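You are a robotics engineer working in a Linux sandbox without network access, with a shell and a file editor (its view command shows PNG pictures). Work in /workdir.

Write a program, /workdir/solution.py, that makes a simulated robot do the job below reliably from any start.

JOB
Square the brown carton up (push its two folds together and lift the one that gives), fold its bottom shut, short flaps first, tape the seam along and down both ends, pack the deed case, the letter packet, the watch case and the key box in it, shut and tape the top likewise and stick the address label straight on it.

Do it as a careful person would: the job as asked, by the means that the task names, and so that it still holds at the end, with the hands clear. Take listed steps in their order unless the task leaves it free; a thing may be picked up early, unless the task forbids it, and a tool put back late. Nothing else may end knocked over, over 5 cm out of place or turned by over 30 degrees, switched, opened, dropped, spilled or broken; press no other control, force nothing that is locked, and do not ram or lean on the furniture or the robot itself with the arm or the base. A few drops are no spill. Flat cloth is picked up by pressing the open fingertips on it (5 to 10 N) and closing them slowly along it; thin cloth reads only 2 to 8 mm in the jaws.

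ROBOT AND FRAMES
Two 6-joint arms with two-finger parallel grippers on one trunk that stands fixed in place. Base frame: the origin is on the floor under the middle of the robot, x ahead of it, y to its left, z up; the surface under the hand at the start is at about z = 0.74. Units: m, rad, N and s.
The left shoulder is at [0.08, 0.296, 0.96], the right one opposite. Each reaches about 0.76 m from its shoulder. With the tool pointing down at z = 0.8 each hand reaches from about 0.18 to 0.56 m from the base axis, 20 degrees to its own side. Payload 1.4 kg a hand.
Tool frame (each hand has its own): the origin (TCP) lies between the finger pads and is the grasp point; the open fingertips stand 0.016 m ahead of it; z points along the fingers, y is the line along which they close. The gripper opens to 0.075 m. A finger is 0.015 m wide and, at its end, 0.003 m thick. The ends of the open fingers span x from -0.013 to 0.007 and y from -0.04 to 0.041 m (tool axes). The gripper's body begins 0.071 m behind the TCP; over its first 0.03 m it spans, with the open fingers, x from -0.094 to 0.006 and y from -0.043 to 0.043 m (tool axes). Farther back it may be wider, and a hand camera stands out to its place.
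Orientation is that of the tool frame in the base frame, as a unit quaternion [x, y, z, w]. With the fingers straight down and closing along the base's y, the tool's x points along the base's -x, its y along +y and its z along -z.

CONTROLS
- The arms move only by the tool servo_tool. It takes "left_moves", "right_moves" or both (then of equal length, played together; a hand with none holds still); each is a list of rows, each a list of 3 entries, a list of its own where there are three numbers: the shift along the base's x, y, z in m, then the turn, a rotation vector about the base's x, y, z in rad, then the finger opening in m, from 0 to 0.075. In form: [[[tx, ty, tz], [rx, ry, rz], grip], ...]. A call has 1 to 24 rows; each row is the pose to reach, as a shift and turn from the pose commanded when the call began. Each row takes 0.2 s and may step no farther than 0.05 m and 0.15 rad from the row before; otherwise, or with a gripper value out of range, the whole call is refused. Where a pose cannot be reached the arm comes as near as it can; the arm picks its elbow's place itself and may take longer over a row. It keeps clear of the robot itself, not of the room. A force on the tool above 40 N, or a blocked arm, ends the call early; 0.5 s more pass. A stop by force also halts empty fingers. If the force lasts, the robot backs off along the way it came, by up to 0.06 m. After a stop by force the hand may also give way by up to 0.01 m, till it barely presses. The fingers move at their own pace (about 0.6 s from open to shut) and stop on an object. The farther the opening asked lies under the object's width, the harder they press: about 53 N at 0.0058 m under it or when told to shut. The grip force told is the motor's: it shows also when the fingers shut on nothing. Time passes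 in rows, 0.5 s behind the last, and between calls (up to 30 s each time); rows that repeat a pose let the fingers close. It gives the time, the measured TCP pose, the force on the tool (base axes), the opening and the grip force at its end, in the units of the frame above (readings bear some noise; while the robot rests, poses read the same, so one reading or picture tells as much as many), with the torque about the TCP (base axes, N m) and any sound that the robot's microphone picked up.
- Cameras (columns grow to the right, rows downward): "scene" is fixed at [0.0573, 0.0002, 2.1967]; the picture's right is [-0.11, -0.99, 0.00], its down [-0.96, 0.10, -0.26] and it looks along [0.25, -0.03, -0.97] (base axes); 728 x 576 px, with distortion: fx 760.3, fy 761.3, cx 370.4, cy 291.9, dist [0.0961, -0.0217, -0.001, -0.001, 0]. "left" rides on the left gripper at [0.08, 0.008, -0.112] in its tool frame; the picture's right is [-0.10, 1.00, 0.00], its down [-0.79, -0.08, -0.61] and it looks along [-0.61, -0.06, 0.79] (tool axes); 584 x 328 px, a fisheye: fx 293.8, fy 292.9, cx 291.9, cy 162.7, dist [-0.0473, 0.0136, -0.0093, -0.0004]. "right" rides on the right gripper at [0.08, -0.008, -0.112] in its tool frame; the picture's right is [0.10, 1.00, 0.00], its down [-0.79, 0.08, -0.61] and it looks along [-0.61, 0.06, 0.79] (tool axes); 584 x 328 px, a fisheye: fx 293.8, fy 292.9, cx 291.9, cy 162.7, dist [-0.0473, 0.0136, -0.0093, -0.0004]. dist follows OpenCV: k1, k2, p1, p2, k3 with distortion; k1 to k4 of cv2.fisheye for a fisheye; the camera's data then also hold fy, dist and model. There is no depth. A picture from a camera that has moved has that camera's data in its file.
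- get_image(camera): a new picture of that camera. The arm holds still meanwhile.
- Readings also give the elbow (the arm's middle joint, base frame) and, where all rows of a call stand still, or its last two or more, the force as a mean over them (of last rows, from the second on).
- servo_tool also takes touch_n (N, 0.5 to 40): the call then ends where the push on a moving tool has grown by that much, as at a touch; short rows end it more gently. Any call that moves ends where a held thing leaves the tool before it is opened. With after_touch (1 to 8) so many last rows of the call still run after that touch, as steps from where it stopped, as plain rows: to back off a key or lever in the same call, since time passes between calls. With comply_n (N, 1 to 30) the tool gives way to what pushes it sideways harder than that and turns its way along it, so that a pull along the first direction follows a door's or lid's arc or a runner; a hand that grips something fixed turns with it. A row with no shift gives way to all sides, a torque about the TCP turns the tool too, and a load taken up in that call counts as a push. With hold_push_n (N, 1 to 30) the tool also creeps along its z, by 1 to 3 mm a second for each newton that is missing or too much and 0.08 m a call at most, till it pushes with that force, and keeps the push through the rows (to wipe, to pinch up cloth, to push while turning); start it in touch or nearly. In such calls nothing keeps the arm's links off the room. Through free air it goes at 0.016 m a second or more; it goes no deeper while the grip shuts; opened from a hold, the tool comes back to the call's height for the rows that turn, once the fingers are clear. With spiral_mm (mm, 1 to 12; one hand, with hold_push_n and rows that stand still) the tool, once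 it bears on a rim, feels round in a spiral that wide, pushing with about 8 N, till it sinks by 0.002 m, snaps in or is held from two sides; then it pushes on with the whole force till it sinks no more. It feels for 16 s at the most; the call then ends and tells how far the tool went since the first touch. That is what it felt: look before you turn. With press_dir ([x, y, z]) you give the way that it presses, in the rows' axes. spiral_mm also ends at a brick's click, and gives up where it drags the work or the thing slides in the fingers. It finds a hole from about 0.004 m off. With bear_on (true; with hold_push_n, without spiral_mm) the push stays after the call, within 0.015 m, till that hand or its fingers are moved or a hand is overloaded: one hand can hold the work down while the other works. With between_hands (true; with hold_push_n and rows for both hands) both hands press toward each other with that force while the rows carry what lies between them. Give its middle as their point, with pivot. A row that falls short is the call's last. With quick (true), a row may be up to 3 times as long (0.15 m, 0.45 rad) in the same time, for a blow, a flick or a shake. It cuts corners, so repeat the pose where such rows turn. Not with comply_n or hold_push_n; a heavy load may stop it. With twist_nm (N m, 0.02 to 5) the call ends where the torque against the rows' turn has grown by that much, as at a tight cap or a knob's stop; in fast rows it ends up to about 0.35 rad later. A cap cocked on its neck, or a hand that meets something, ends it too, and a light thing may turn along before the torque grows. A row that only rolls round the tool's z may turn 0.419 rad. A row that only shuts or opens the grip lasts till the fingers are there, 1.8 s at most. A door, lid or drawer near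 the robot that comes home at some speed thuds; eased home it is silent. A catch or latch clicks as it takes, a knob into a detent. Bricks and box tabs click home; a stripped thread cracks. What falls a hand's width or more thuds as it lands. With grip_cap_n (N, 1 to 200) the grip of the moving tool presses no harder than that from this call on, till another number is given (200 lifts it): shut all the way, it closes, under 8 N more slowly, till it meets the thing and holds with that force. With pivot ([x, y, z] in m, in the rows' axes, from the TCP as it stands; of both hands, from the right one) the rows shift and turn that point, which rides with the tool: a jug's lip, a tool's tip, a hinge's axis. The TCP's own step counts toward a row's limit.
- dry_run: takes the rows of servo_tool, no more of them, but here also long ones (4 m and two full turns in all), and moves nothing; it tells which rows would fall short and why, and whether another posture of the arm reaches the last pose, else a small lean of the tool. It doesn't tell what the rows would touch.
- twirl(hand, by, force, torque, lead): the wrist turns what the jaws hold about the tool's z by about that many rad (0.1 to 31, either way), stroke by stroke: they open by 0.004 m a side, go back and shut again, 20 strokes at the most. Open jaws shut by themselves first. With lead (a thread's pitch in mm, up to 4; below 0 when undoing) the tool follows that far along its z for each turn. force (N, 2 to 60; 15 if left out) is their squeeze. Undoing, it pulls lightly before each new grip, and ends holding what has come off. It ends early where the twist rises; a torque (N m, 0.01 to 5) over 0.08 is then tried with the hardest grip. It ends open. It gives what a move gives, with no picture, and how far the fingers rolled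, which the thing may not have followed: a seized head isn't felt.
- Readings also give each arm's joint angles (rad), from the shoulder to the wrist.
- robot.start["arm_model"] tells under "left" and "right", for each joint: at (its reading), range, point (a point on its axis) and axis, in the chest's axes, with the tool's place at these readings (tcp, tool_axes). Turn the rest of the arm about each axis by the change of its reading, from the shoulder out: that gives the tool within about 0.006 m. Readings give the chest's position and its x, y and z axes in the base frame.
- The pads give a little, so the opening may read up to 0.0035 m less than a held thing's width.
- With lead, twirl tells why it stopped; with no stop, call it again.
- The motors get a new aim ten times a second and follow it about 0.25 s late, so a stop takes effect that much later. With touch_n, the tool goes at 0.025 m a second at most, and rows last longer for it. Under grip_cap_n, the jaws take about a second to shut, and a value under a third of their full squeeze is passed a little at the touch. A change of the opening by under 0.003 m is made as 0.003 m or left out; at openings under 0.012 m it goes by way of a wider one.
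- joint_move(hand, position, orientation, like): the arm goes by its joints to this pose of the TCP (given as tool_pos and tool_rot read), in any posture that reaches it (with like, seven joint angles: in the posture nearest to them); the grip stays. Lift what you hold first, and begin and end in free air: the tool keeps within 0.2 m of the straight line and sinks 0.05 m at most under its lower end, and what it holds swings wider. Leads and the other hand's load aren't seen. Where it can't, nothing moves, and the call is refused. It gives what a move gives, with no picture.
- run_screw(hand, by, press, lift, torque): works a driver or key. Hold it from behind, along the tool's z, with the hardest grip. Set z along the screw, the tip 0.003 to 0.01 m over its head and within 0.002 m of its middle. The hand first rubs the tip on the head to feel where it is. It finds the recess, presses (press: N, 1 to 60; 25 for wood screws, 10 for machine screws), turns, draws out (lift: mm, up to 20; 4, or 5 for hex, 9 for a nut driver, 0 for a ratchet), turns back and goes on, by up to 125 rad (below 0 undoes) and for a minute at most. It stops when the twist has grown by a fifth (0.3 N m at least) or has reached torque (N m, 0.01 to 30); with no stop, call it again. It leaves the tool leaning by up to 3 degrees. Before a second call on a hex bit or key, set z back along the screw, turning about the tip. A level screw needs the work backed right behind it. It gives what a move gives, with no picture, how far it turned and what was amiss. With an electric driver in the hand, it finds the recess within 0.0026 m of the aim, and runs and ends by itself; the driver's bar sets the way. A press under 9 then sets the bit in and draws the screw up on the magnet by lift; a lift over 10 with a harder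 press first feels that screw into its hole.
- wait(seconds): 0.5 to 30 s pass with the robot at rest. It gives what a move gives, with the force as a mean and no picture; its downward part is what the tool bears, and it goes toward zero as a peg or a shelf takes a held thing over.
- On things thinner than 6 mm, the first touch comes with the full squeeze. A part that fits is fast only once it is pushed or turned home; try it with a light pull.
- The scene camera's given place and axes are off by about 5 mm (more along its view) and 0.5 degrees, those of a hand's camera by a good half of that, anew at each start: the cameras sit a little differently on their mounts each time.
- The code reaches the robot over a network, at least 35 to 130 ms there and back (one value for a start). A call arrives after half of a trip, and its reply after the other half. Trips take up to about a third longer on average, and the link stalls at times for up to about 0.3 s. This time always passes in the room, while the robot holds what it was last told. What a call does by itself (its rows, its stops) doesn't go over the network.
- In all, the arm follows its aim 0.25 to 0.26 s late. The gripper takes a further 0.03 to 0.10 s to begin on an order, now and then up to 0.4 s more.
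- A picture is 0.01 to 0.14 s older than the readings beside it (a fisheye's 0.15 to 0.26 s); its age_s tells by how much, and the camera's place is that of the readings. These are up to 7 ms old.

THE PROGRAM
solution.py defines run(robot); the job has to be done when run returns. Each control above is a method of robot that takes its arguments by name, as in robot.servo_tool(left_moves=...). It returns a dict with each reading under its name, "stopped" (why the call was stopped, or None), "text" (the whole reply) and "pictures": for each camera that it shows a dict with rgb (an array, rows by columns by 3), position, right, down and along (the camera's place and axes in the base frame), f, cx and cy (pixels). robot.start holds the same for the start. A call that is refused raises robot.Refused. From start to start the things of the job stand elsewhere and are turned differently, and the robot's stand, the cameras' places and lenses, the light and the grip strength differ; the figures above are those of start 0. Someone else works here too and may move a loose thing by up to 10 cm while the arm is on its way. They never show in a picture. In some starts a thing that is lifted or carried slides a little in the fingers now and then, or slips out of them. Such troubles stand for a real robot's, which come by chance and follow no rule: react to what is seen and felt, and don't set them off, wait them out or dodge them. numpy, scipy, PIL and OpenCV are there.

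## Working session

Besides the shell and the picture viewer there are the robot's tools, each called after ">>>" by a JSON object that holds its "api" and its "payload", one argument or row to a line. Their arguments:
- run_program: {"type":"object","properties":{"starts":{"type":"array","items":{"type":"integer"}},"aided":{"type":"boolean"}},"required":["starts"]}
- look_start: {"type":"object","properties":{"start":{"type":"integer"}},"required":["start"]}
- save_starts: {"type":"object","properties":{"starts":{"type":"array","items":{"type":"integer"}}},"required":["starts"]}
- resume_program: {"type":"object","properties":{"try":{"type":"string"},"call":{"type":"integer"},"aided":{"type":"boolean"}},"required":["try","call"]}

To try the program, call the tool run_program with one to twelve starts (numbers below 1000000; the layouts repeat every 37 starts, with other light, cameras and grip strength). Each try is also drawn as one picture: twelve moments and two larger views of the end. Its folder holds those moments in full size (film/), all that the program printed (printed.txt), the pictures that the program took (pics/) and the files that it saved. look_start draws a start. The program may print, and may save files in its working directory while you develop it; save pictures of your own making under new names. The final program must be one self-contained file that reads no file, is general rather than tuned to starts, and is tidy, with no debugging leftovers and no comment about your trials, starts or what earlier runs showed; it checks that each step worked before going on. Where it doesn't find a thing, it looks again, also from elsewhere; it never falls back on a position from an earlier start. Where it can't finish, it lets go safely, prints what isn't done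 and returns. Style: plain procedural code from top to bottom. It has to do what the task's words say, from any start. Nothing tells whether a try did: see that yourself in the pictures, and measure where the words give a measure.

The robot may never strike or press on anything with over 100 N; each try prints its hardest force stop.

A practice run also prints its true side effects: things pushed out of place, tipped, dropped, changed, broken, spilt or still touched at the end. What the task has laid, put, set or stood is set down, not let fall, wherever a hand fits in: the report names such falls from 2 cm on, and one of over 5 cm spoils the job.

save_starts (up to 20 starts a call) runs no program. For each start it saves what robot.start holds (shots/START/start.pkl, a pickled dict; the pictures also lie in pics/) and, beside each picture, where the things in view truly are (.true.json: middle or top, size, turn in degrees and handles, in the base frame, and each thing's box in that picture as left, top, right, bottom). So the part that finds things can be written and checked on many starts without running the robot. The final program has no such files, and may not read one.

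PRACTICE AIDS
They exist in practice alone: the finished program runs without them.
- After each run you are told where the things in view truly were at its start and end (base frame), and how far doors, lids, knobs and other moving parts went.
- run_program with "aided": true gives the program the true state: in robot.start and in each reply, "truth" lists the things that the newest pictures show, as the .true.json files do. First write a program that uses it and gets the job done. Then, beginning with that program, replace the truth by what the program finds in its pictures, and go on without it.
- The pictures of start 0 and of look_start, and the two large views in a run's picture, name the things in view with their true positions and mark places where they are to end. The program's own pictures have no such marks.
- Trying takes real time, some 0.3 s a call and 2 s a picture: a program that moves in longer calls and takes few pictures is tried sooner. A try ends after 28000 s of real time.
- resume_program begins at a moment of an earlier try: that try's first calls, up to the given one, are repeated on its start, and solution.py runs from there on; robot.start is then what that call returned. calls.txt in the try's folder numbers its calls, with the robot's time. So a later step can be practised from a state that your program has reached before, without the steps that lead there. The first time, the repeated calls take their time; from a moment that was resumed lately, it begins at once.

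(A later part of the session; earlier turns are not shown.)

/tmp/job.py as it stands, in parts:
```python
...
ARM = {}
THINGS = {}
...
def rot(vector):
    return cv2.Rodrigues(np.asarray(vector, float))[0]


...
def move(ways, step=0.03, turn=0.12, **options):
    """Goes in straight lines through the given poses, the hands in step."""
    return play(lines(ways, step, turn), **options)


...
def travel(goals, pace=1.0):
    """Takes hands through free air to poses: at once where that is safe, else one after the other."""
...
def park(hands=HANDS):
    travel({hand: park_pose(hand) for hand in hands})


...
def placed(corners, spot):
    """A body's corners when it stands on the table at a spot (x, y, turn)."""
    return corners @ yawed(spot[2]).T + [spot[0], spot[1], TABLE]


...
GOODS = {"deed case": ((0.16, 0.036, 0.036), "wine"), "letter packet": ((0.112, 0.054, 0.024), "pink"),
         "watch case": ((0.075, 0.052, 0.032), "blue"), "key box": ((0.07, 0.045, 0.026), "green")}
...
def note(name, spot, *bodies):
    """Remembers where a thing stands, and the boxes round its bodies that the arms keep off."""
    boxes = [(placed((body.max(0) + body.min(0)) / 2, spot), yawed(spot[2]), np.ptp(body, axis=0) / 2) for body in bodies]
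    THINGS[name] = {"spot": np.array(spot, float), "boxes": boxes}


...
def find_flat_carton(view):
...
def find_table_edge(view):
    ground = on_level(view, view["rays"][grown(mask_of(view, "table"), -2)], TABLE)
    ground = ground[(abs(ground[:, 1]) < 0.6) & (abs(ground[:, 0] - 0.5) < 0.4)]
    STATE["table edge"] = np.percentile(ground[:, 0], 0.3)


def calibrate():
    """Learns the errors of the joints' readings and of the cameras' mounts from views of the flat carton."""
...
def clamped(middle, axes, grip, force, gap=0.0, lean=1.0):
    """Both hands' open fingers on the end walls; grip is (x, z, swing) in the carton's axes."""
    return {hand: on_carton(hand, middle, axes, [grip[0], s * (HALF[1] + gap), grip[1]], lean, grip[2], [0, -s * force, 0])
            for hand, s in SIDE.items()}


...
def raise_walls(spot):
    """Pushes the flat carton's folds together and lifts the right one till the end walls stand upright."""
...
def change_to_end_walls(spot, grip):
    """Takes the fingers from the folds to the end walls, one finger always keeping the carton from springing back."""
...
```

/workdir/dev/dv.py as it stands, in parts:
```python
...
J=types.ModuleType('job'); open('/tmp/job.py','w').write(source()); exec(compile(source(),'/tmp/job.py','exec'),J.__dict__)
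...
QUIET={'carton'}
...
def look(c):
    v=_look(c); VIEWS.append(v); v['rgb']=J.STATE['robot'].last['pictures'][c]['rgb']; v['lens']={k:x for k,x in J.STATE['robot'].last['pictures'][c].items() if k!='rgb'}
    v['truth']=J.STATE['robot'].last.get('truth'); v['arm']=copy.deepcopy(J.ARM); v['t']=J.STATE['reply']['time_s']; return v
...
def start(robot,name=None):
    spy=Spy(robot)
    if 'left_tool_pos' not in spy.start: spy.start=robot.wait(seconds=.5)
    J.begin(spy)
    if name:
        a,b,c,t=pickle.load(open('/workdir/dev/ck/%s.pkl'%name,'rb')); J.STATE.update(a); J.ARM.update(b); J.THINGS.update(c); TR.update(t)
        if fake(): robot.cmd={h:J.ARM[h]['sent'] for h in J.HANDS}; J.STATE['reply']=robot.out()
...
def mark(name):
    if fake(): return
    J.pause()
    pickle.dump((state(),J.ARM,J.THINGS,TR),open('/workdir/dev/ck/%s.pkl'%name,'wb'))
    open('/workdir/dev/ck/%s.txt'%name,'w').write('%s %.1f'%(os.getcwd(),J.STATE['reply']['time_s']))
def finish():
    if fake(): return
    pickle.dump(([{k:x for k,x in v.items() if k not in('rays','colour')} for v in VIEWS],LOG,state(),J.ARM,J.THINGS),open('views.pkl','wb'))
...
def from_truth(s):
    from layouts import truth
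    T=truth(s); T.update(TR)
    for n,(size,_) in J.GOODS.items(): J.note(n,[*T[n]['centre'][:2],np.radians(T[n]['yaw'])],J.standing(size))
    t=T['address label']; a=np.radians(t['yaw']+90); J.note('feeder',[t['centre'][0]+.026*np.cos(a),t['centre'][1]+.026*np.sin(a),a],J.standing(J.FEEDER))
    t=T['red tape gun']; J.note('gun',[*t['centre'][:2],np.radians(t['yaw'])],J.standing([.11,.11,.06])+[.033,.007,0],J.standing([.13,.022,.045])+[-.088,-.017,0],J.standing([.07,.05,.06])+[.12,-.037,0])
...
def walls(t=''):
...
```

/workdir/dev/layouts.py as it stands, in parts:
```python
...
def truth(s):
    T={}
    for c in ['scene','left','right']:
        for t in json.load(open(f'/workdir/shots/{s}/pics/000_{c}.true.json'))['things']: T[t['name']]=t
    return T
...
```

```bash
cd /workdir && cat dev/src/b_route.py dev/src/c_see.py dev/src/d_things.py dev/seq_clamp.py dev/orient.py dev/ck.py; python dev/ck.py
```

```text
# ---------------------------------------------------------------- finding a free way

def other_hand(hand):
    return HANDS[1 - HANDS.index(hand)]


def gaps(hand, pose, beside=None, ignore=(), opening=None):
    """How far the arm stays from the table, the robot, the other arm (its balls) and each known thing."""
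    centres, radii = balls = arm_balls(hand, pose, ARM[hand]["opening"] if opening is None else opening)
    found = [(centres[:, 2] - radii).min() - TABLE, box_gap(centres, radii, MOUNTING_PLATE) - 0.005]
    found += [box_gap(centres, radii, box) for name, thing in THINGS.items() if name not in ignore
              for box in thing["boxes"]]
    return np.array(found + ([arms_gap(balls, beside) - 0.01] if beside else []))


def balls_now(hand):
    return arm_balls(hand, ARM[hand]["aim"], ARM[hand]["opening"])


def swing(hand, a, b, pace):
    """Poses along which the joints go evenly from one set of angles to another."""
    coarse = [chain(hand, q)[:2] for q in np.linspace(a, b, 7)]
    count = sum(steps_between(p, r, 0.004 * pace, 0.0135 * pace) for p, r in zip(coarse, coarse[1:]))
    return [chain(hand, q)[:2] for q in np.linspace(a, b, count // 10 + 2)[1:]]


def route(hand, goal, beside, pace):
    """A way that keeps clear of everything, through up to two halts; None if there is none."""
    start = ARM[hand]["aim"]
    first, last = joints_for(hand, start), joints_for(hand, goal)
    if last is None or arms_gap(arm_balls(hand, goal, ARM[hand]["opening"]), beside) < 0.005:
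        return None
    needed = np.minimum(np.minimum(gaps(hand, start, beside), gaps(hand, goal, beside)) - 0.003, 0.022)
    random = np.random.default_rng(0)
    ways = [[]]
    for spread in np.linspace(0.15, 0.9, 150):
        shares = np.sort(random.uniform(0, 1, random.integers(1, 3)))
        halts = [first + (last - first) * t + random.normal(0, spread, 6) * [0.6, 0.6, 0.6, 1, 1, 1] - [0, 0.2, 0.1, 0, 0, 0]
                 for t in shares]
        ways.append([np.clip(q, JOINT_LOW + 0.15, JOINT_HIGH - 0.15) for q in halts])
    ways = sorted(([first, *halts, last] for halts in ways), key=lambda w: np.linalg.norm(np.diff(w, axis=0), axis=1).sum())
    for way in ways:
        path = [pose for a, b in zip(way, way[1:]) for pose in swing(hand, a, b, pace)]
        if all((gaps(hand, pose, beside) >= needed).all() and reach_margin(hand, pose) > -0.02 for pose in path):
            return path
    return None


def travel(goals, pace=1.0):
    """Takes hands through free air to poses: at once where that is safe, else one after the other."""
    for order in (list(goals), list(goals)[::-1]):
        balls, paths = {hand: balls_now(hand) for hand in HANDS}, {}
        for hand in order:
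            paths[hand] = route(hand, goals[hand], balls[other_hand(hand)], pace)
            balls[hand] = arm_balls(hand, goals[hand], ARM[hand]["opening"])
        if all(paths.values()):
            break
    else:
        raise Trouble("there is no free way for the arm")
    together = len(paths) == 2 and all(
        arms_gap(*(arm_balls(hand, path[min(i, len(path) - 1)], OPEN) for hand, path in paths.items())) > 0.03
        for i in range(max(map(len, paths.values()))))
    for group in [paths] if together else [{hand: path} for hand, path in paths.items()]:
        if not play(group):
            return False
    return True


def park_pose(hand):
    return chain(hand, [1.2 * -1, -0.25, 1.9, 1.2, 1.57, 0])[:2]


def park(hands=HANDS):
    travel({hand: park_pose(hand) for hand in hands})


# ---------------------------------------------------------------- pictures
# Colours are (log red/green, log blue/green, log green), each less the table top's.

COLOURS = {
    "table": lambda r, b, v: (np.hypot(r, b) < 0.08) & (v > -1.1),
    "card": lambda r, b, v: (r > 0.24) & (r < 0.62) & (b < -0.15) & (b > -0.52) & (b < 0.25 - r),
    "tape": lambda r, b, v: (r > 0.36) & (r < 0.95) & (b < -0.52),
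    "red": lambda r, b, v: (r > 0.72) & (b < -0.06) & (b > -0.35),
    "wine": lambda r, b, v: (r > 0.6) & (b > -0.06) & (b < 0.11),
    "pink": lambda r, b, v: (r > 0.36) & (b > 0.06) & (b > 0.3 * r - 0.07) & (b < 0.7 * r) & (v > -0.6),
    "blue": lambda r, b, v: (b > 0.28) & (r < 0.25) & (r > -0.15) & (v < -0.2),
    "green": lambda r, b, v: (r < -0.04) & (b < -0.1) & (r + b < -0.2),
    "white": lambda r, b, v: (r > 0.13) & (r < 0.36) & (abs(b) < 0.14) & (v > 0.15),
    "dark": lambda r, b, v: (r > 0.1) & (r < 0.3) & (b > -0.05) & (b < 0.2) & (v < -0.25),
}


def pixel_rays(picture):
    """The direction of every pixel in the camera's axes."""
    rows, columns = np.indices(picture["rgb"].shape[:2])
    x, y = (columns - picture["cx"]) / picture["f"], (rows - picture["cy"]) / picture["fy"]
    k = picture["dist"]
    if picture["model"] == "fisheye":
        angle = radius = np.hypot(x, y) + 1e-9
        for _ in range(10):
            angle = radius / np.polyval([*k[3::-1], 1], angle ** 2)
        return np.dstack([np.sin(angle) * x / radius, np.sin(angle) * y / radius, np.cos(angle)])
    a, b = x, y
    for _ in range(10):
        r2 = a * a + b * b
        scale = np.polyval([k[4], k[1], k[0], 1], r2)
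        a, b = ((x - 2 * k[2] * a * b - k[3] * (r2 + 2 * a * a)) / scale,
                (y - k[2] * (r2 + 2 * b * b) - 2 * k[3] * a * b) / scale)
    return unit(np.dstack([a, b, np.ones_like(a)]))


def camera_pose(view, errors=None):
    """Where a picture was truly taken from, given the errors of the arm and of the camera's mount."""
    place, axes = view["given"]
    if view["camera"] == "scene":
        mount = STATE.get("scene mount", np.zeros(6)) if errors is None else errors
        return place + mount[:3], rot(mount[3:]) @ axes
    arm = ARM[view["camera"]]
    offset, shift, mount = (arm["offset"], arm["shift"], arm["mount"]) if errors is None else np.split(errors, [6, 9])
    read, true = view["tool"], chain(view["camera"], view["joints"] + offset)
    return (true[0] + shift + true[1] @ (read[1].T @ (place - read[0]) + mount[:3]),
            true[1] @ rot(mount[3:]) @ read[1].T @ axes)


def on_level(view, rays, height):
    """Where rays meet a level plane; far away if they don't."""
    place, axes = camera_pose(view)
    rays = rays @ axes.T
    return place + rays * ((height - place[2]) / np.minimum(rays[..., 2:], -1e-3))


def view_of(camera, picture):
    if ("rays", camera) not in STATE:
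        STATE["rays", camera] = pixel_rays(picture)
    view = {"camera": camera, "rays": STATE["rays", camera], "f": picture["f"],
            "given": (np.array(picture["position"], float),
                      np.column_stack([picture[name] for name in ("right", "down", "along")]))}
    if camera in HANDS:
        view.update(joints=read_joints(camera), tool=chain(camera, read_joints(camera))[:2])
    logs = np.log(cv2.GaussianBlur(picture["rgb"].astype(np.float32), (0, 0), 0.7) + 6)
    colour = np.dstack([logs[..., 0] - logs[..., 1], logs[..., 2] - logs[..., 1], logs[..., 1]])
    ground = on_level(view, view["rays"][::3, ::3], TABLE)
    sample = colour[::3, ::3][(abs(ground[..., 0] - 0.5) < 0.2) & (abs(ground[..., 1]) < 0.65)]
    sample = sample[sample[:, 2] > 3.8]
    known = STATE["table"].get(camera)
    if known is None:
        known = np.median(sample[abs(sample[:, 0] - np.percentile(sample[:, 0], 10)) < 0.05], axis=0)
    sample = sample[np.hypot(*(sample[:, :2] - known[:2]).T) < 0.06]
    if len(sample) > 400:
        known = np.r_[np.median(sample[:, :2], axis=0), np.percentile(sample[:, 2], 65)]
    STATE["table"][camera] = known
    view["colour"] = colour - known.astype(np.float32)
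    return view


def look(camera):
    return view_of(camera, STATE["robot"].get_image(camera=camera)["pictures"][camera])


def mask_of(view, *names):
    return np.any([COLOURS[name](*view["colour"].transpose(2, 0, 1)) for name in names], axis=0)


def grown(mask, pixels):
    kernel = cv2.getStructuringElement(cv2.MORPH_ELLIPSE, (2 * abs(pixels) + 1,) * 2)
    return (cv2.dilate if pixels > 0 else cv2.erode)(mask.astype(np.uint8), kernel) > 0


def blobs(view, mask, height, join=2):
    """The patches of a mask that lie over the table, largest first: (area, points at that height, mask)."""
    ground = on_level(view, view["rays"], height)
    mask = mask & (ground[..., 0] > STATE.get("table edge", 0.15) - 0.03) & (ground[..., 0] < 0.9)
    mask &= abs(ground[..., 1]) < 0.8
    area = abs(np.cross(np.gradient(ground, axis=0), np.gradient(ground, axis=1))[..., 2])
    count, labels = cv2.connectedComponents(grown(mask, join).astype(np.uint8))
    areas = np.bincount(labels[mask], area[mask], count)
    patches = [(areas[i], mask & (labels == i)) for i in np.argsort(-areas)[:6] if i and areas[i] > 5e-5]
    return [(size, ground[patch], patch) for size, patch in patches]


def outline(view, inside, outside=None, level=0.13, measure=None):
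    """Rays along the border between two masks, placed between the pixels by the colour's change."""
    outside = mask_of(view, "table") if outside is None else outside
    measure = (np.hypot(view["colour"][..., 0], view["colour"][..., 1]) if measure is None else measure) - level
    border = grown(inside, 3) & grown(outside, 3)
    found = []
    for down, right in ((1, 0), (0, 1)):
        height, width = border.shape[0] - down, border.shape[1] - right
        a, b = measure[:height, :width], measure[down:, right:]
        at = border[:height, :width] & border[down:, right:] & (a * b < 0)
        share = (a[at] / (a[at] - b[at]))[:, None]
        found.append(view["rays"][:height, :width][at] * (1 - share) + view["rays"][down:, right:][at] * share)
    found = unit(np.vstack(found))
    return found[::len(found) // 500 + 1]


def rim_edges(rays, corners):
    """For each ray, the two corners (in camera axes) of the nearest edge of a convex body's outline."""
    first, second = np.nonzero(~np.eye(len(corners), dtype=bool))
    normals = unit(np.cross(corners[first], corners[second]) + 1e-15)
    rim = np.flatnonzero((normals @ corners.T).max(1) < 1e-9)
    nearest = rim[(rays @ normals[rim].T).argmax(1)]
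    return first[nearest], second[nearest]


def fit_outlines(outlines, model, start, spread, tolerances=(16, 8, 4, 2, 1.2, 1.2)):
    """Adjusts numbers till convex bodies match outlines (view, rays). model(numbers) gives for each outline
    the camera's pose and the body's corners. Returns the numbers and each outline's misses in pixels."""
    def seen(numbers):
        return [(corners - pose[0]) @ pose[1] for pose, corners in model(numbers)]

    def misses(numbers, edges):
        return [view["f"] * (rays * unit(np.cross(corners[i], corners[j]))).sum(1)
                for (view, rays), corners, (i, j) in zip(outlines, seen(numbers), edges)]

    numbers, spread = np.array(start, float), np.asarray(spread, float)
    for tolerance in np.repeat(tolerances, 2):
        edges = [rim_edges(rays, corners) for (_, rays), corners in zip(outlines, seen(numbers))]
        miss = np.concatenate(misses(numbers, edges))
        slopes = np.column_stack([(np.concatenate(misses(numbers + 1e-5 * e, edges)) - miss) * 1e5
                                  for e in np.eye(len(numbers))])
        weighted = slopes.T * (0.1 / (tolerance ** 2 + miss ** 2) / (1 + (miss / tolerance / 2) ** 2))
        numbers = numbers - np.linalg.solve(weighted @ slopes + np.diag(spread ** -2),
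                                            weighted @ miss + (numbers - start) / spread ** 2)
    edges = [rim_edges(rays, corners) for (_, rays), corners in zip(outlines, seen(numbers))]
    return numbers, misses(numbers, edges)


def placed(corners, spot):
    """A body's corners when it stands on the table at a spot (x, y, turn)."""
    return corners @ yawed(spot[2]).T + [spot[0], spot[1], TABLE]


def fit_on_table(outlines, bodies, starts, spread=(0.05, 0.05, 0.6)):
    """The best spot of a thing, one body an outline, and the share of the outlines that it explains."""
    cameras = [camera_pose(view) for view, _ in outlines]
    fits = [fit_outlines(outlines, lambda spot: [(c, placed(b, spot)) for c, b in zip(cameras, bodies)], start, spread)
            for start in starts]
    return max(((spot, (abs(np.concatenate(miss)) < 1.5).mean()) for spot, miss in fits), key=lambda fit: fit[1])


def viewing_pose(hand, eyes, target, twist=0.0, raised=0.2):
    """A free pose with the hand's camera at one of the eyes and the target clear of the fingers, or None."""
    s = SIDE[hand]
    mount = axes_from([-0.61, -0.06 * s, 0.79], np.array([-0.1 * s, 1, 0]))
    beside = balls_now(other_hand(hand))
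    for eye in np.array(eyes, float):
        choices = []
        for roll in np.arange(0, 2 * np.pi, 0.15):
            axes = axes_from(target - eye, unit([0.3, 0.5, 0.1])) @ yawed(roll) @ rot([-raised, 0, 0]) @ mount.T
            pose = (eye - axes @ [0.08, 0.008 * s, -0.112], axes)
            if reach_margin(hand, pose) > 0.12:
                choices.append((abs(joints_for(hand, pose)[5] - twist), roll, pose))
        for _, _, pose in sorted(choices):
            if gaps(hand, pose, beside, opening=OPEN).min() > 0.025:
                return pose
    return None


def look_from(hand, eyes, target, **options):
    pose = viewing_pose(hand, eyes, np.asarray(target, float), **options)
    if pose is None:
        return None
    travel({hand: pose})
    pause()
    return look(hand)


# ---------------------------------------------------------------- the things on the table

def both_ends(points):
    return np.array([(s * x, y, z) for s in (-1, 1) for x, y, z in points])


# The flat carton about its front wall's middle: x along the tube, y toward the left fold.
# Its flaps differ in length, so each side also has a finer shape of its own.
FLAT = both_ends([(0.13, 0.118, 0.0003), (0.13, 0.118, 0.0069), (0.13, -0.04, 0.0127), (0.13, -0.277, 0.0127),
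                  (0.13, -0.277, 0.0061), (0.13, -0.12, 0.0003)])
FLAT_LEFT = both_ends([(0.1306, 0.1184, 0.0003), (0.1306, 0.1184, 0.0033), (0.1264, 0.1184, 0.0069),
                       (0.1306, -0.3, 0.0003), (0.1306, -0.3, 0.0033), (0.1264, -0.3, 0.0222)])
FLAT_RIGHT = both_ends([(0.1306, -0.2772, 0.0127), (0.1306, -0.2772, 0.0095), (0.1264, -0.2772, 0.0061),
                        (0.1306, 0.2, 0.0127), (0.1306, 0.2, 0.0095), (0.1264, 0.2, -0.0114)])
GOODS = {"deed case": ((0.16, 0.036, 0.036), "wine"), "letter packet": ((0.112, 0.054, 0.024), "pink"),
         "watch case": ((0.075, 0.052, 0.032), "blue"), "key box": ((0.07, 0.045, 0.026), "green")}
FEEDER = np.array([0.12, 0.118, 0.075])


def standing(size):
    return box_corners(np.array(size) / 2) + [0, 0, size[2] / 2]


def note(name, spot, *bodies):
    """Remembers where a thing stands, and the boxes round its bodies that the arms keep off."""
    boxes = [(placed((body.max(0) + body.min(0)) / 2, spot), yawed(spot[2]), np.ptp(body, axis=0) / 2) for body in bodies]
    THINGS[name] = {"spot": np.array(spot, float), "boxes": boxes}


def rectangle_round(points):
    """Middle, direction of the long side, length and width of the least rectangle round points."""
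    (x, y), (a, b), degrees = cv2.minAreaRect((points[:, :2] * 1000).astype(np.float32))
    return np.array([x / 1000, y / 1000, wrap(np.radians(degrees + (a < b) * 90), np.pi)]), max(a, b) / 1000, min(a, b) / 1000


def flat_outline(view):
    patches = blobs(view, grown(mask_of(view, "card"), -1), TABLE + 0.01, join=4)
    if not patches or patches[0][0] < 0.01:
        return None, np.zeros((0, 3))
    return patches[0][1], outline(view, grown(patches[0][2], 1), level=0.2)


def find_flat_carton(view):
    points, rays = flat_outline(view)
    if len(rays) < 80:
        return False
    (x, y, turn), _, _ = rectangle_round(points)
    turn = wrap(turn + np.pi / 2, np.pi)
    starts = [[*(yawed(t) @ [0, 0.08, 0] + [x, y, 0])[:2], t] for t in (turn, 0.0)]
    spot, share = fit_on_table([(view, rays)], [FLAT], starts)
    if share > 0.45:
        note("carton", spot, FLAT)
    return share > 0.45


def find_table_edge(view):
    ground = on_level(view, view["rays"][grown(mask_of(view, "table"), -2)], TABLE)
    ground = ground[(abs(ground[:, 1]) < 0.6) & (abs(ground[:, 0] - 0.5) < 0.4)]
    STATE["table edge"] = np.percentile(ground[:, 0], 0.3)


def calibrate():
    """Learns the errors of the joints' readings and of the cameras' mounts from views of the flat carton."""
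    views = []
    for hand in HANDS:
        s = SIDE[hand]
        for eye, twist in (((0.3, 0.3, 1.05), 0), ((0.45, 0.25, 1.0), 1.2), ((0.5, 0.08, 1.0), 1.5), ((0.36, 0.02, 1.0), 0),
                           ((0.24, 0.05, 0.98), -1.3), ((0.3, 0.2, 1.12), -1.3), ((0.22, 0.25, 0.98), 0)):
            middle = placed(np.array([0, -0.08, 0]), THINGS["carton"]["spot"])
            eye = np.array(eye) * [1, s, 1]
            views.append(look_from(hand, [eye, eye + 0.04 * Z, eye + [-0.04, 0.04 * s, 0.04]], middle, twist=twist * s))
        park([hand])
    views.append(look("scene"))
    outlines = [(view, flat_outline(view)[1]) for view in views if view]
    outlines = [(view, rays) for view, rays in outlines if len(rays) > 50]
    bodies = [FLAT] * len(outlines)
    parts = {"scene": slice(3, 9), "left": slice(9, 24), "right": slice(24, 39)}
    arm_spread = [0.011, 0.009, 0.009, 0.02, 0.03, 0.011] + [0.002] * 3 + [0.003] * 3 + [0.004] * 3
    spread = [0.05, 0.05, 0.1] + [0.005] * 3 + [0.007] * 3 + arm_spread * 2
    start = np.r_[THINGS["carton"]["spot"], np.zeros(36)]

    def model(numbers):
        return [(camera_pose(view, numbers[parts[view["camera"]]]), placed(body, numbers))
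                for (view, _), body in zip(outlines, bodies)]

    numbers, _ = fit_outlines(outlines, model, start, spread)
    sides = []
    for view, rays in outlines:
        place, axes = camera_pose(view, numbers[parts[view["camera"]]])
        ways = rays @ axes.T
        ground = place + ways * (TABLE + 0.006 - place[2]) / np.minimum(ways[:, 2:], -1e-3)
        x, y, _ = ((ground - placed(np.zeros(3), numbers)) @ yawed(numbers[2])).T
        sides += [((view, rays[side & (abs(x) > 0.06)]), body) for side, body in ((y > -0.03, FLAT_LEFT), (y < -0.13, FLAT_RIGHT))]
    outlines, bodies = zip(*[side for side in sides if len(side[0][1]) > 5])
    numbers, misses = fit_outlines(outlines, model, start, spread)
    good = [view["camera"] for (view, _), miss in zip(outlines, misses) if (abs(miss) < 1.5).mean() > 0.7]
    if min(good.count(hand) for hand in HANDS) < 9:
        return False
    STATE["scene mount"] = numbers[parts["scene"]]
    for hand in HANDS:
        ARM[hand].update(zip(("offset", "shift", "mount"), np.split(numbers[parts[hand]], [6, 9])))
        ARM[hand]["aim"] = true_pose(hand)
    note("carton", numbers[:3], FLAT)
    return True
import sys; sys.path.insert(0,'/workdir/dev')
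from dv import *
def run(robot):
    start(robot)
    try:
        J.park(); v=J.look('scene'); J.find_table_edge(v); from_truth(4); J.find_flat_carton(v)
        print(J.calibrate(),J.THINGS['carton']['spot']); QUIET.add('gun')
        s0=J.THINGS['carton']['spot']; s1=np.array([.41,.07,0]); T=J.together; F=J.folds_held
        def show(t):
            J.look('scene'); r=J.STATE['reply']
            if not fake(): print(t,'t%.0f'%r['time_s'],r['left_force'],r['right_force'],TR['brown carton back wall']['centre'],TR['brown carton back wall']['now'],[TR.get('brown carton %s wall'%h,{}).get('centre') for h in J.HANDS])
        for h in J.HANDS: J.ARM[h]['opening']=0
        J.travel(F(s0,0,lean=.1,gap=.012,above=.06)); J.move(T([F(s0,0,lean=.1,gap=.012,above=.01)]))
        J.move(T([F(s0,0,lean=.1,gap=.012),F(s0,6,lean=.1)]),step=.004)
        J.move(T([F(s1,6,lean=.1)]),step=.015); J.move(T([F(s1,0,gap=.006)]))
        J.play(T([F(s1,f) for f in np.linspace(2,16,6)]+[F(s1,16,a) for a in np.linspace(.035,.2,5)])); show('open')
        J.play(T([F(s1,np.interp(a,[.2,.6,1.57],[14,6,6]),a) for a in np.linspace(.2,np.pi/2,16)]))
        mid=J.placed(np.array([0,0,.083]),s1); A=J.yawed(s1[2]); g=(0,.025,-1.13)
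        C=lambda f,gap=0,g=g:J.clamped(mid,A,g,f,gap)
        J.move({'left':[F(s1,0,1.57,gap=.02,above=.002)['left'],F(s1,0,1.57,gap=.025,above=.05)['left'],C(0,.02)['left']]}); J.set_opening(['left'],.06)
        J.move({'left':[C(0,.001)['left']]},step=.01)
        J.move({'right':[C(1.5,0,(0,.055,-1.13))['right']]},step=.015,turn=.08)
        J.ARM['right']['opening']=.06; J.move({'right':[C(1.5)['right']]},step=.008)
        J.move(T([C(1.5),C(4),C(8),C(12)]),step=.006); show('clamp'); mark('clamp%d'%(1000*J.ARM['left']['offset'][3]))
        P=lambda f,up,F=12:J.clamped(np.array([.41,.07-.05*f/1.57,.74+.131*np.sin(f)+.083*np.cos(f)+up]),J.rot([0,f,0]),g,F)
        for a,b in ((0,.3),(.3,.8),(.8,np.pi/2)):
            J.move(T([P(f,.015) for f in np.linspace(a,b,5)]),step=.015,turn=.08); show(b)
        J.move(T([P(np.pi/2,0)]),step=.004); show('down'); mark('stood%d'%(1000*J.ARM['left']['offset'][3]))
    finally: finish()
import sys; sys.path.insert(0,'/workdir/dev')
from dv import *
def init():
    for h in J.HANDS: J.ARM[h]={'held balls':np.zeros((0,4)),'opening':0}
def AX(az,el,roll): return J.yawed(az)@J.rot([0,el,0])@J.axes_from(X,Z)@J.yawed(roll)
def score(h,pose,boxes,opening=0,skip=4):
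    m=J.reach_margin(h,pose)
    if m<0: return m-1
    c,r=J.arm_balls(h,pose,opening)
    g=[(c[:,2]-r).min()-.74,J.box_gap(c,r,J.MOUNTING_PLATE)-.005]+[J.box_gap(c[skip:],r[skip:],b) for b in boxes]
    return min(m/10,min(g))
def best(h,f,n=1500,seed=0,az=(-np.pi,np.pi),el=(0,1.57)):
    from scipy.optimize import minimize
    rg=np.random.default_rng(seed); P=np.c_[rg.uniform(*az,n),rg.uniform(*el,n),rg.uniform(-np.pi,np.pi,n)]
    S=np.array([f(AX(*p)) for p in P]); out=[]
    for i in np.argsort(-S)[:4]:
        r=minimize(lambda p:-f(AX(*p)),P[i],method='Nelder-Mead',options=dict(maxfev=150)); out.append((round(-r.fun,4),r.x.round(2)))
    return sorted(out,key=lambda o:-o[0])
import sys,glob,os
for n in sys.argv[1:] or [os.path.basename(f)[:-4] for f in sorted(glob.glob('/workdir/dev/ck/*.txt'),key=os.path.getmtime)[-12:]]:
    d,t=open('/workdir/dev/ck/%s.txt'%n).read().split()
    L=[l.split() for l in open(d+'/calls.txt') if 'wait' in l]
    print(n,os.path.basename(d),min(L,key=lambda l:abs(float(l[1])-float(t))))
a 023_start4 ['61', '88.7', 's', 'wait']
left 026_start4 ['68', '99.3', 's', 'wait']
stood 026_start4 ['82', '113.1', 's', 'wait']
free 026_start4 ['89', '118.1', 's', 'wait']
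clamp26 030_start78 ['63', '100.5', 's', 'wait']
clamp20 030_start41 ['63', '103.6', 's', 'wait']
stood26 030_start78 ['72', '110.8', 's', 'wait']
stood20 030_start41 ['72', '114.5', 's', 'wait']
sq 033_start4 ['63', '93.6', 's', 'wait']
pin 037_start4 ['69', '101.1', 's', 'wait']
up 038_start4 ['62', '94.0', 's', 'wait']
clamp 038_start4 ['75', '110.2', 's', 'wait']
```

View /workdir/start0/pics/000_scene.png

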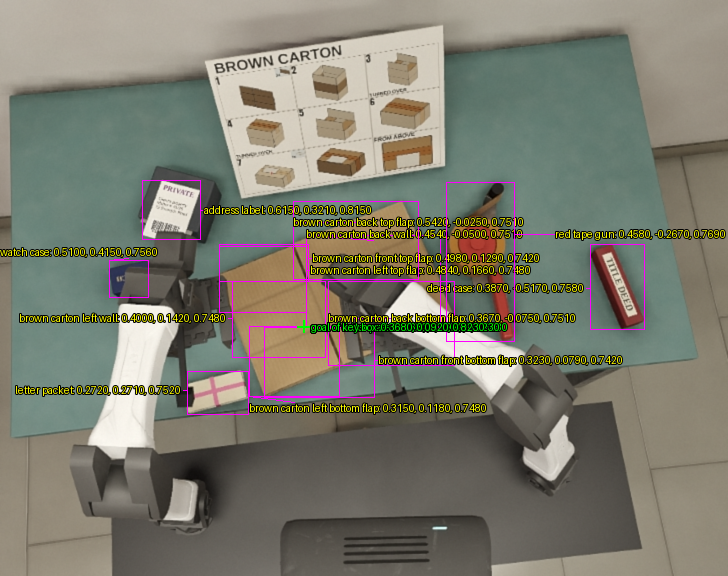

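```bash
cd /workdir && cat dev/layouts.py | head -40; python - <<'E'
import sys; sys.path.insert(0,'dev')
from layouts import truth
import numpy as np
for s in range(37):
    T=truth(s)
    def c(n):
        t=T.get(n); 
        return '%5.2f %5.2f %4.0f'%(*t['centre'][:2],t['yaw']) if t else '      -         '
    print(s,'|',c('brown carton front wall') if 'brown carton front wall' in T else c('brown carton'),'| gun',c('red tape gun'),'| deed',c('deed case'),'| lab',c('address label'),'| let',c('letter packet'),'| wat',c('watch case'),'| key',c('key box'))
E
```

```text
from cam import *
def truth(s):
    T={}
    for c in ['scene','left','right']:
        for t in json.load(open(f'/workdir/shots/{s}/pics/000_{c}.true.json'))['things']: T[t['name']]=t
    return T
def topview(c,z=.74,res=.004,x0=.05,x1=1.0,y0=-.75,y1=.75):
    xs=np.arange(x1,x0,-res);ys=np.arange(y1,y0,-res)
    P=np.stack(list(np.meshgrid(xs,ys,indexing='ij'))+[np.full((len(xs),len(ys)),z)],-1)
    uv=project(c,P).astype(np.float32)
    return cv2.remap(c['rgb'],uv[...,0],uv[...,1],cv2.INTER_LINEAR)
if __name__=='__main__':
    ims=[]
    for s in range(37):
        c=load(f'/workdir/shots/{s}/pics/000_scene'); im=topview(c,res=.0045)
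        px=lambda x,y:(int((.75-y)/.0045),int((1-x)/.0045))
        for y in(.3,-.3): cv2.circle(im,px(.06,y),3,(255,255,0),-1)
        cv2.rectangle(im,px(.45,.12),px(.29,-.12),(255,0,255),1)
        cv2.putText(im,str(s),(3,15),0,.5,(255,255,0),1); ims.append(im)
    while len(ims)%6: ims.append(ims[0]*0)
    Image.fromarray(np.vstack([np.hstack(ims[i:i+6]) for i in range(0,len(ims),6)])).save('../v/a.png')
0 |  0.41  0.10  -74 | gun  0.46 -0.27    2 | deed  0.39 -0.52 -169 | lab  0.61  0.32 -112 | let  0.27  0.27  -82 | wat  0.51  0.41   96 | key  0.40  0.36   18
1 |       -          | gun  0.54 -0.28   -5 | deed  0.57 -0.41  164 | lab  0.63  0.28 -115 | let  0.36  0.34  -49 | wat  0.50  0.42  109 | key  0.50  0.28  133
2 |       -          | gun       -          | deed  0.57 -0.47  -89 | lab  0.60  0.39 -121 | let  0.45  0.28  -26 | wat  0.38  0.46 -155 | key  0.69  0.18 -110
3 |  0.47  0.04  -90 | gun       -          | deed  0.53 -0.53   45 | lab  0.59  0.28  -90 | let  0.38  0.30 -106 | wat  0.47  0.43   66 | key  0.65  0.09 -161
4 |  0.47  0.04  -90 | gun  0.50 -0.35    5 | deed  0.45 -0.54  128 | lab  0.59  0.28  -90 | let  0.46  0.42  -90 | wat  0.56  0.40  126 | key  0.33  0.32   23
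5 |  0.32  0.05  -73 | gun  0.41 -0.31  -16 | deed  0.34 -0.48  -20 | lab  0.56  0.34  -99 | let  0.33  0.34   70 | wat  0.45  0.48 -164 | key  0.46  0.27  -80
6 |  0.49 -0.00  -72 | gun       -          | deed  0.51 -0.53 -158 | lab  0.63  0.28 -112 | let  0.34  0.19  -65 | wat  0.51  0.42  107 | key  0.46  0.29   99
7 |  0.48  0.15  -69 | gun  0.59 -0.22   21 | deed  0.53 -0.46   14 | lab  0.73  0.35  -85 | let  0.47  0.37   34 | wat  0.45  0.50  -46 | key  0.64  0.29   50
8 |  0.49  0.20 -103 | gun  0.56 -0.17   12 | deed  0.64 -0.36 -175 | lab  0.69  0.44 -107 | let  0.40  0.41  -43 | wat  0.62  0.59  -44 | key  0.42  0.53 -173
9 |  0.45  0.01  -64 | gun  0.47 -0.35    1 | deed  0.49 -0.53 -163 | lab  0.58  0.28  -90 | let  0.44  0.27 -125 | wat  0.45  0.39    7 | key  0.68 -0.00  156
10 |  0.34  0.17  -86 | gun  0.43 -0.17   13 | deed  0.32 -0.37   10 | lab  0.46  0.47  -91 | let  0.31  0.37  112 | wat  0.35  0.52  170 | key  0.56  0.21  -72
11 |  0.37  0.17  -84 | gun       -          | deed  0.65 -0.39  168 | lab  0.60  0.36 -109 | let  0.38  0.39  106 | wat  0.39  0.55  -64 | key  0.50  0.36  -74
12 |  0.42 -0.01  -90 | gun  0.45 -0.40    5 | deed  0.50 -0.57  -42 | lab  0.54  0.23  -90 | let  0.40  0.23    8 | wat  0.30  0.35  110 | key  0.49  0.37    4
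13 |  0.38  0.09  -90 | gun       -          | deed  0.41 -0.47  164 | lab  0.49  0.33  -90 | let  0.26  0.28 -104 | wat  0.34  0.49   81 | key  0.37  0.26  -87
14 |       -          | gun  0.48 -0.33    8 | deed  0.35 -0.55   80 | lab  0.56  0.23 -101 | let  0.31  0.26 -167 | wat  0.41  0.35    1 | key  0.64  0.01 -145
15 |       -          | gun  0.53 -0.21   16 | deed  0.46 -0.43 -162 | lab  0.60  0.45  -82 | let  0.41  0.41  -40 | wat  0.74  0.25  -52 | key  0.56  0.33 -179
16 |       -          | gun  0.46 -0.27    5 | deed  0.45 -0.43 -170 | lab  0.53  0.41  -78 | let  0.34  0.36   -3 | wat  0.38  0.47  137 | key  0.26  0.45 -103
17 |  0.34  0.02  -93 | gun       -          | deed  0.44 -0.56  -26 | lab  0.47  0.20  -64 | let  0.29  0.23 -148 | wat  0.49  0.40 -105 | key  0.28  0.37   29
18 |       -          | gun       -          | deed  0.54 -0.48  -86 | lab  0.64  0.33  -90 | let  0.49  0.43   66 | wat  0.62  0.45 -100 | key  0.39  0.33 -172
19 |  0.45  0.12  -94 | gun       -          | deed  0.49 -0.45  113 | lab  0.54  0.38  -90 | let  0.31  0.48  110 | wat  0.42  0.54 -101 | key  0.43  0.35   77
20 |  0.38  0.05  -73 | gun       -          | deed  0.39 -0.47  140 | lab  0.57  0.33 -125 | let  0.31  0.37    0 | wat  0.47  0.49  173 | key  0.29  0.28   -2
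21 |       -          | gun  0.50 -0.25    5 | deed  0.41 -0.42  107 | lab  0.59  0.38  -90 | let  0.39  0.38  -87 | wat  0.49  0.52 -169 | key  0.48  0.31   27
22 |       -          | gun  0.39 -0.19   -7 | deed  0.42 -0.41 -120 | lab  0.51  0.46  -98 | let  0.26  0.46 -100 | wat  0.40  0.45   68 | key  0.56  0.28   96
23 |       -          | gun  0.62 -0.22    7 | deed  0.63 -0.47  -47 | lab  0.71  0.37  -75 | let  0.43  0.45   48 | wat  0.55  0.53  -94 | key  0.58  0.34  161
24 |  0.48  0.20 -104 | gun  0.53 -0.26  -16 | deed  0.45 -0.45  127 | lab  0.67  0.35  -69 | let  0.36  0.40 -144 | wat  0.48  0.40 -161 | key  0.67  0.12 -179
25 |  0.49  0.04  -88 | gun       -          | deed  0.61 -0.49  108 | lab  0.66  0.27 -100 | let  0.45  0.34   67 | wat  0.65  0.45  148 | key  0.71 -0.06  -74
26 |  0.42  0.03  -93 | gun       -          | deed  0.41 -0.56  124 | lab  0.52  0.26  -64 | let  0.23  0.20   82 | wat  0.29  0.43  153 | key  0.38  0.24  -42
27 |       -          | gun  0.60 -0.19    9 | deed  0.53 -0.34   15 | lab  0.73  0.40  -79 | let  0.44  0.56   65 | wat  0.62  0.57 -136 | key  0.37  0.36   71
28 |  0.36  0.07  -87 | gun       -          | deed  0.46 -0.48   10 | lab  0.61  0.31  -59 | let  0.35  0.30  -90 | wat  0.45  0.29    8 | key  0.36  0.49   20
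29 |  0.45  0.05  -99 | gun  0.40 -0.35    5 | deed  0.41 -0.56  -30 | lab  0.49  0.28  -90 | let  0.24  0.29 -177 | wat  0.31  0.44 -130 | key  0.44  0.40   62
30 |       -          | gun  0.44 -0.28    5 | deed  0.44 -0.50  -52 | lab  0.55  0.34  -73 | let  0.31  0.31  -99 | wat  0.55  0.49   64 | key  0.42  0.26  -21
31 |       -          | gun       -          | deed  0.53 -0.45  170 | lab  0.61  0.31  -95 | let  0.37  0.32  -35 | wat  0.45  0.45  118 | key  0.60  0.45   60
32 |  0.33  0.07  -73 | gun       -          | deed  0.37 -0.46  150 | lab  0.53  0.33  -84 | let  0.30  0.36   19 | wat  0.32  0.51  -39 | key  0.35  0.27  -16
33 |  0.45 -0.04  -87 | gun  0.53 -0.39   -2 | deed  0.36 -0.52   -4 | lab  0.57  0.21 -104 | let  0.32  0.18  -67 | wat  0.35  0.32   85 | key  0.43  0.20  -80
34 |       -          | gun  0.50 -0.30    5 | deed  0.54 -0.43  176 | lab  0.59  0.33  -90 | let  0.37  0.30  -16 | wat  0.49  0.48 -139 | key  0.66  0.18 -114
35 |       -          | gun  0.45 -0.40    5 | deed  0.46 -0.57  143 | lab  0.54  0.23  -90 | let  0.31  0.28 -116 | wat  0.43  0.40  -21 | key  0.42  0.22  -23
36 |       -          | gun  0.51 -0.21   -5 | deed  0.47 -0.37  -39 | lab  0.58  0.43  -61 | let  0.29  0.43 -104 | wat  0.30  0.59   78 | key  0.40  0.41  -67
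```

```bash
cd /workdir && cat > solution.py <<'E'
import sys; sys.path.insert(0,'/workdir/dev')
from dv import *
def run(robot):
    start(robot)
    try:
        J.park(); v=J.look('scene'); J.find_table_edge(v); from_truth(None); J.find_flat_carton(v)
        print(J.calibrate(),J.THINGS['carton']['spot']); QUIET.update(['gun','feeder','key box','letter packet'])
        s0=J.THINGS['carton']['spot']; s1=np.array([.415,.06,0]); T=J.together; F=J.folds_held
        for h in J.HANDS: J.ARM[h]['opening']=0
        J.travel(F(s0,0,lean=.1,gap=.012,above=.06)); J.move(T([F(s0,0,lean=.1,gap=.012,above=.01)]))
        J.move(T([F(s0,0,lean=.1,gap=.012),F(s0,6,lean=.1)]),step=.004)
        J.move(T([F(s1,6,lean=.1)]),step=.015); J.move(T([F(s1,0,gap=.006)]))
        J.raise_walls(s1); walls('up'); g=(0,.01,-.92); J.change_to_end_walls(s1,g)
        mid=J.placed(np.array([0,0,.083]),s1)
        def P(up,F,f=0): return J.clamped(mid+up*Z,J.rot([0,f,0]),g,F)
        J.move(T([P(0,4),P(0,10)]),step=.004); walls('clamp'); mark('c%d'%(1000*s0[0]))
        for up,f in ((.012,0),(.024,0),(.04,.3),(.06,.8),(.06,1.57)):
            J.move(T([P(up,10,f)]),step=.005,turn=.06)
            if (walls(' up %.3f'%up) or 90)<75: break
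    finally: finish()
E
python - <<'E'
import re
s=open('/workdir/dev/dv.py').read()
s=s.replace("    T=truth(s); T.update(TR)\n","    T=dict(TR) if s is None else {**truth(s),**TR}\n")
s=s.replace("    for n,(size,_) in J.GOODS.items(): J.note(","    for n,(size,_) in J.GOODS.items():\n      if n in T: J.note(")
open('/workdir/dev/dv.py','w').write(s)
E
sed -n '/def from_truth/,/^X,Y/p' dev/dv.py; cat dev/fake.py
```

```text
def from_truth(s):
    from layouts import truth
    T=dict(TR) if s is None else {**truth(s),**TR}
    for n,(size,_) in J.GOODS.items():
      if n in T: J.note(n,[*T[n]['centre'][:2],np.radians(T[n]['yaw'])],J.standing(size))
    t=T['address label']; a=np.radians(t['yaw']+90); J.note('feeder',[t['centre'][0]+.026*np.cos(a),t['centre'][1]+.026*np.sin(a),a],J.standing(J.FEEDER))
    t=T['red tape gun']; J.note('gun',[*t['centre'][:2],np.radians(t['yaw'])],J.standing([.11,.11,.06])+[.033,.007,0],J.standing([.13,.022,.045])+[-.088,-.017,0],J.standing([.07,.05,.06])+[.12,-.037,0])
X,Y,Z=np.eye(3); rad=np.radians; deg=np.degrees
"""kinematic stand-in: python fake.py START [lx,ly,lz rx,ry,rz]"""
import sys,pickle,importlib.util
sys.path.insert(0,'/workdir/dev')
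from kin import *
from layouts import truth
class Fake:
    class Refused(Exception): pass
    fake=True
    def __init__(s,n,start=None):
        s.start=start or pickle.load(open(f'/workdir/shots/{n}/start.pkl','rb')); s.T=list(truth(n).values()); s.start['truth']=s.T
        s.r=dict(s.start); s.cmd={h:(np.array(s.r[h+'_tool_pos']),Rot.from_quat(s.r[h+'_tool_rot']).as_matrix()) for h in('left','right')}
    def out(s):
        r=dict(s.r); r['stopped']=None; r['text']='time_s'
        for h,(p,R) in s.cmd.items():
            r[h+'_tool_pos']=p; r[h+'_tool_rot']=Rot.from_matrix(R).as_quat(); q=ik(h,p,R)
            if q is not None: r[h+'_joint angles']=np.insert(q,2,0)
            r[h+'_mean force']=[0,0,0]
        return r
    def servo_tool(s,left_moves=None,right_moves=None,**kw):
        for h,m in (('left',left_moves),('right',right_moves)):
            if m:
                a=np.array([[0,0,0]]+[r[0] for r in m]); assert np.linalg.norm(np.diff(a,axis=0),axis=1).max()<=(.15 if kw.get('quick') else .05)
                s.cmd[h]=(s.cmd[h][0]+m[-1][0],rv(m[-1][1])@s.cmd[h][1]); s.r[h+'_gripper_width']=m[-1][2]
        s.r['time_s']+=.2*len(left_moves or right_moves)+.6
        return s.out()
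    def wait(s,seconds): s.r['time_s']+=seconds; return s.out()
    def get_image(s,camera): return {'pictures':s.start['pictures'],'truth':s.T}
if __name__=='__main__':
    f=Fake(int(sys.argv[1]))
    D=np.array([[-1,0,0],[0,1,0],[0,0,-1.]])
    for h,a in zip(('left','right'),sys.argv[2:]):
        f.cmd[h]=(np.array(eval(a),float),D)
    f.start.update(f.out())
    sp=importlib.util.spec_from_file_location('s','/workdir/solution.py'); m=importlib.util.module_from_spec(sp); sp.loader.exec_module(m); m.run(f)
    print('time',f.r['time_s'])
```

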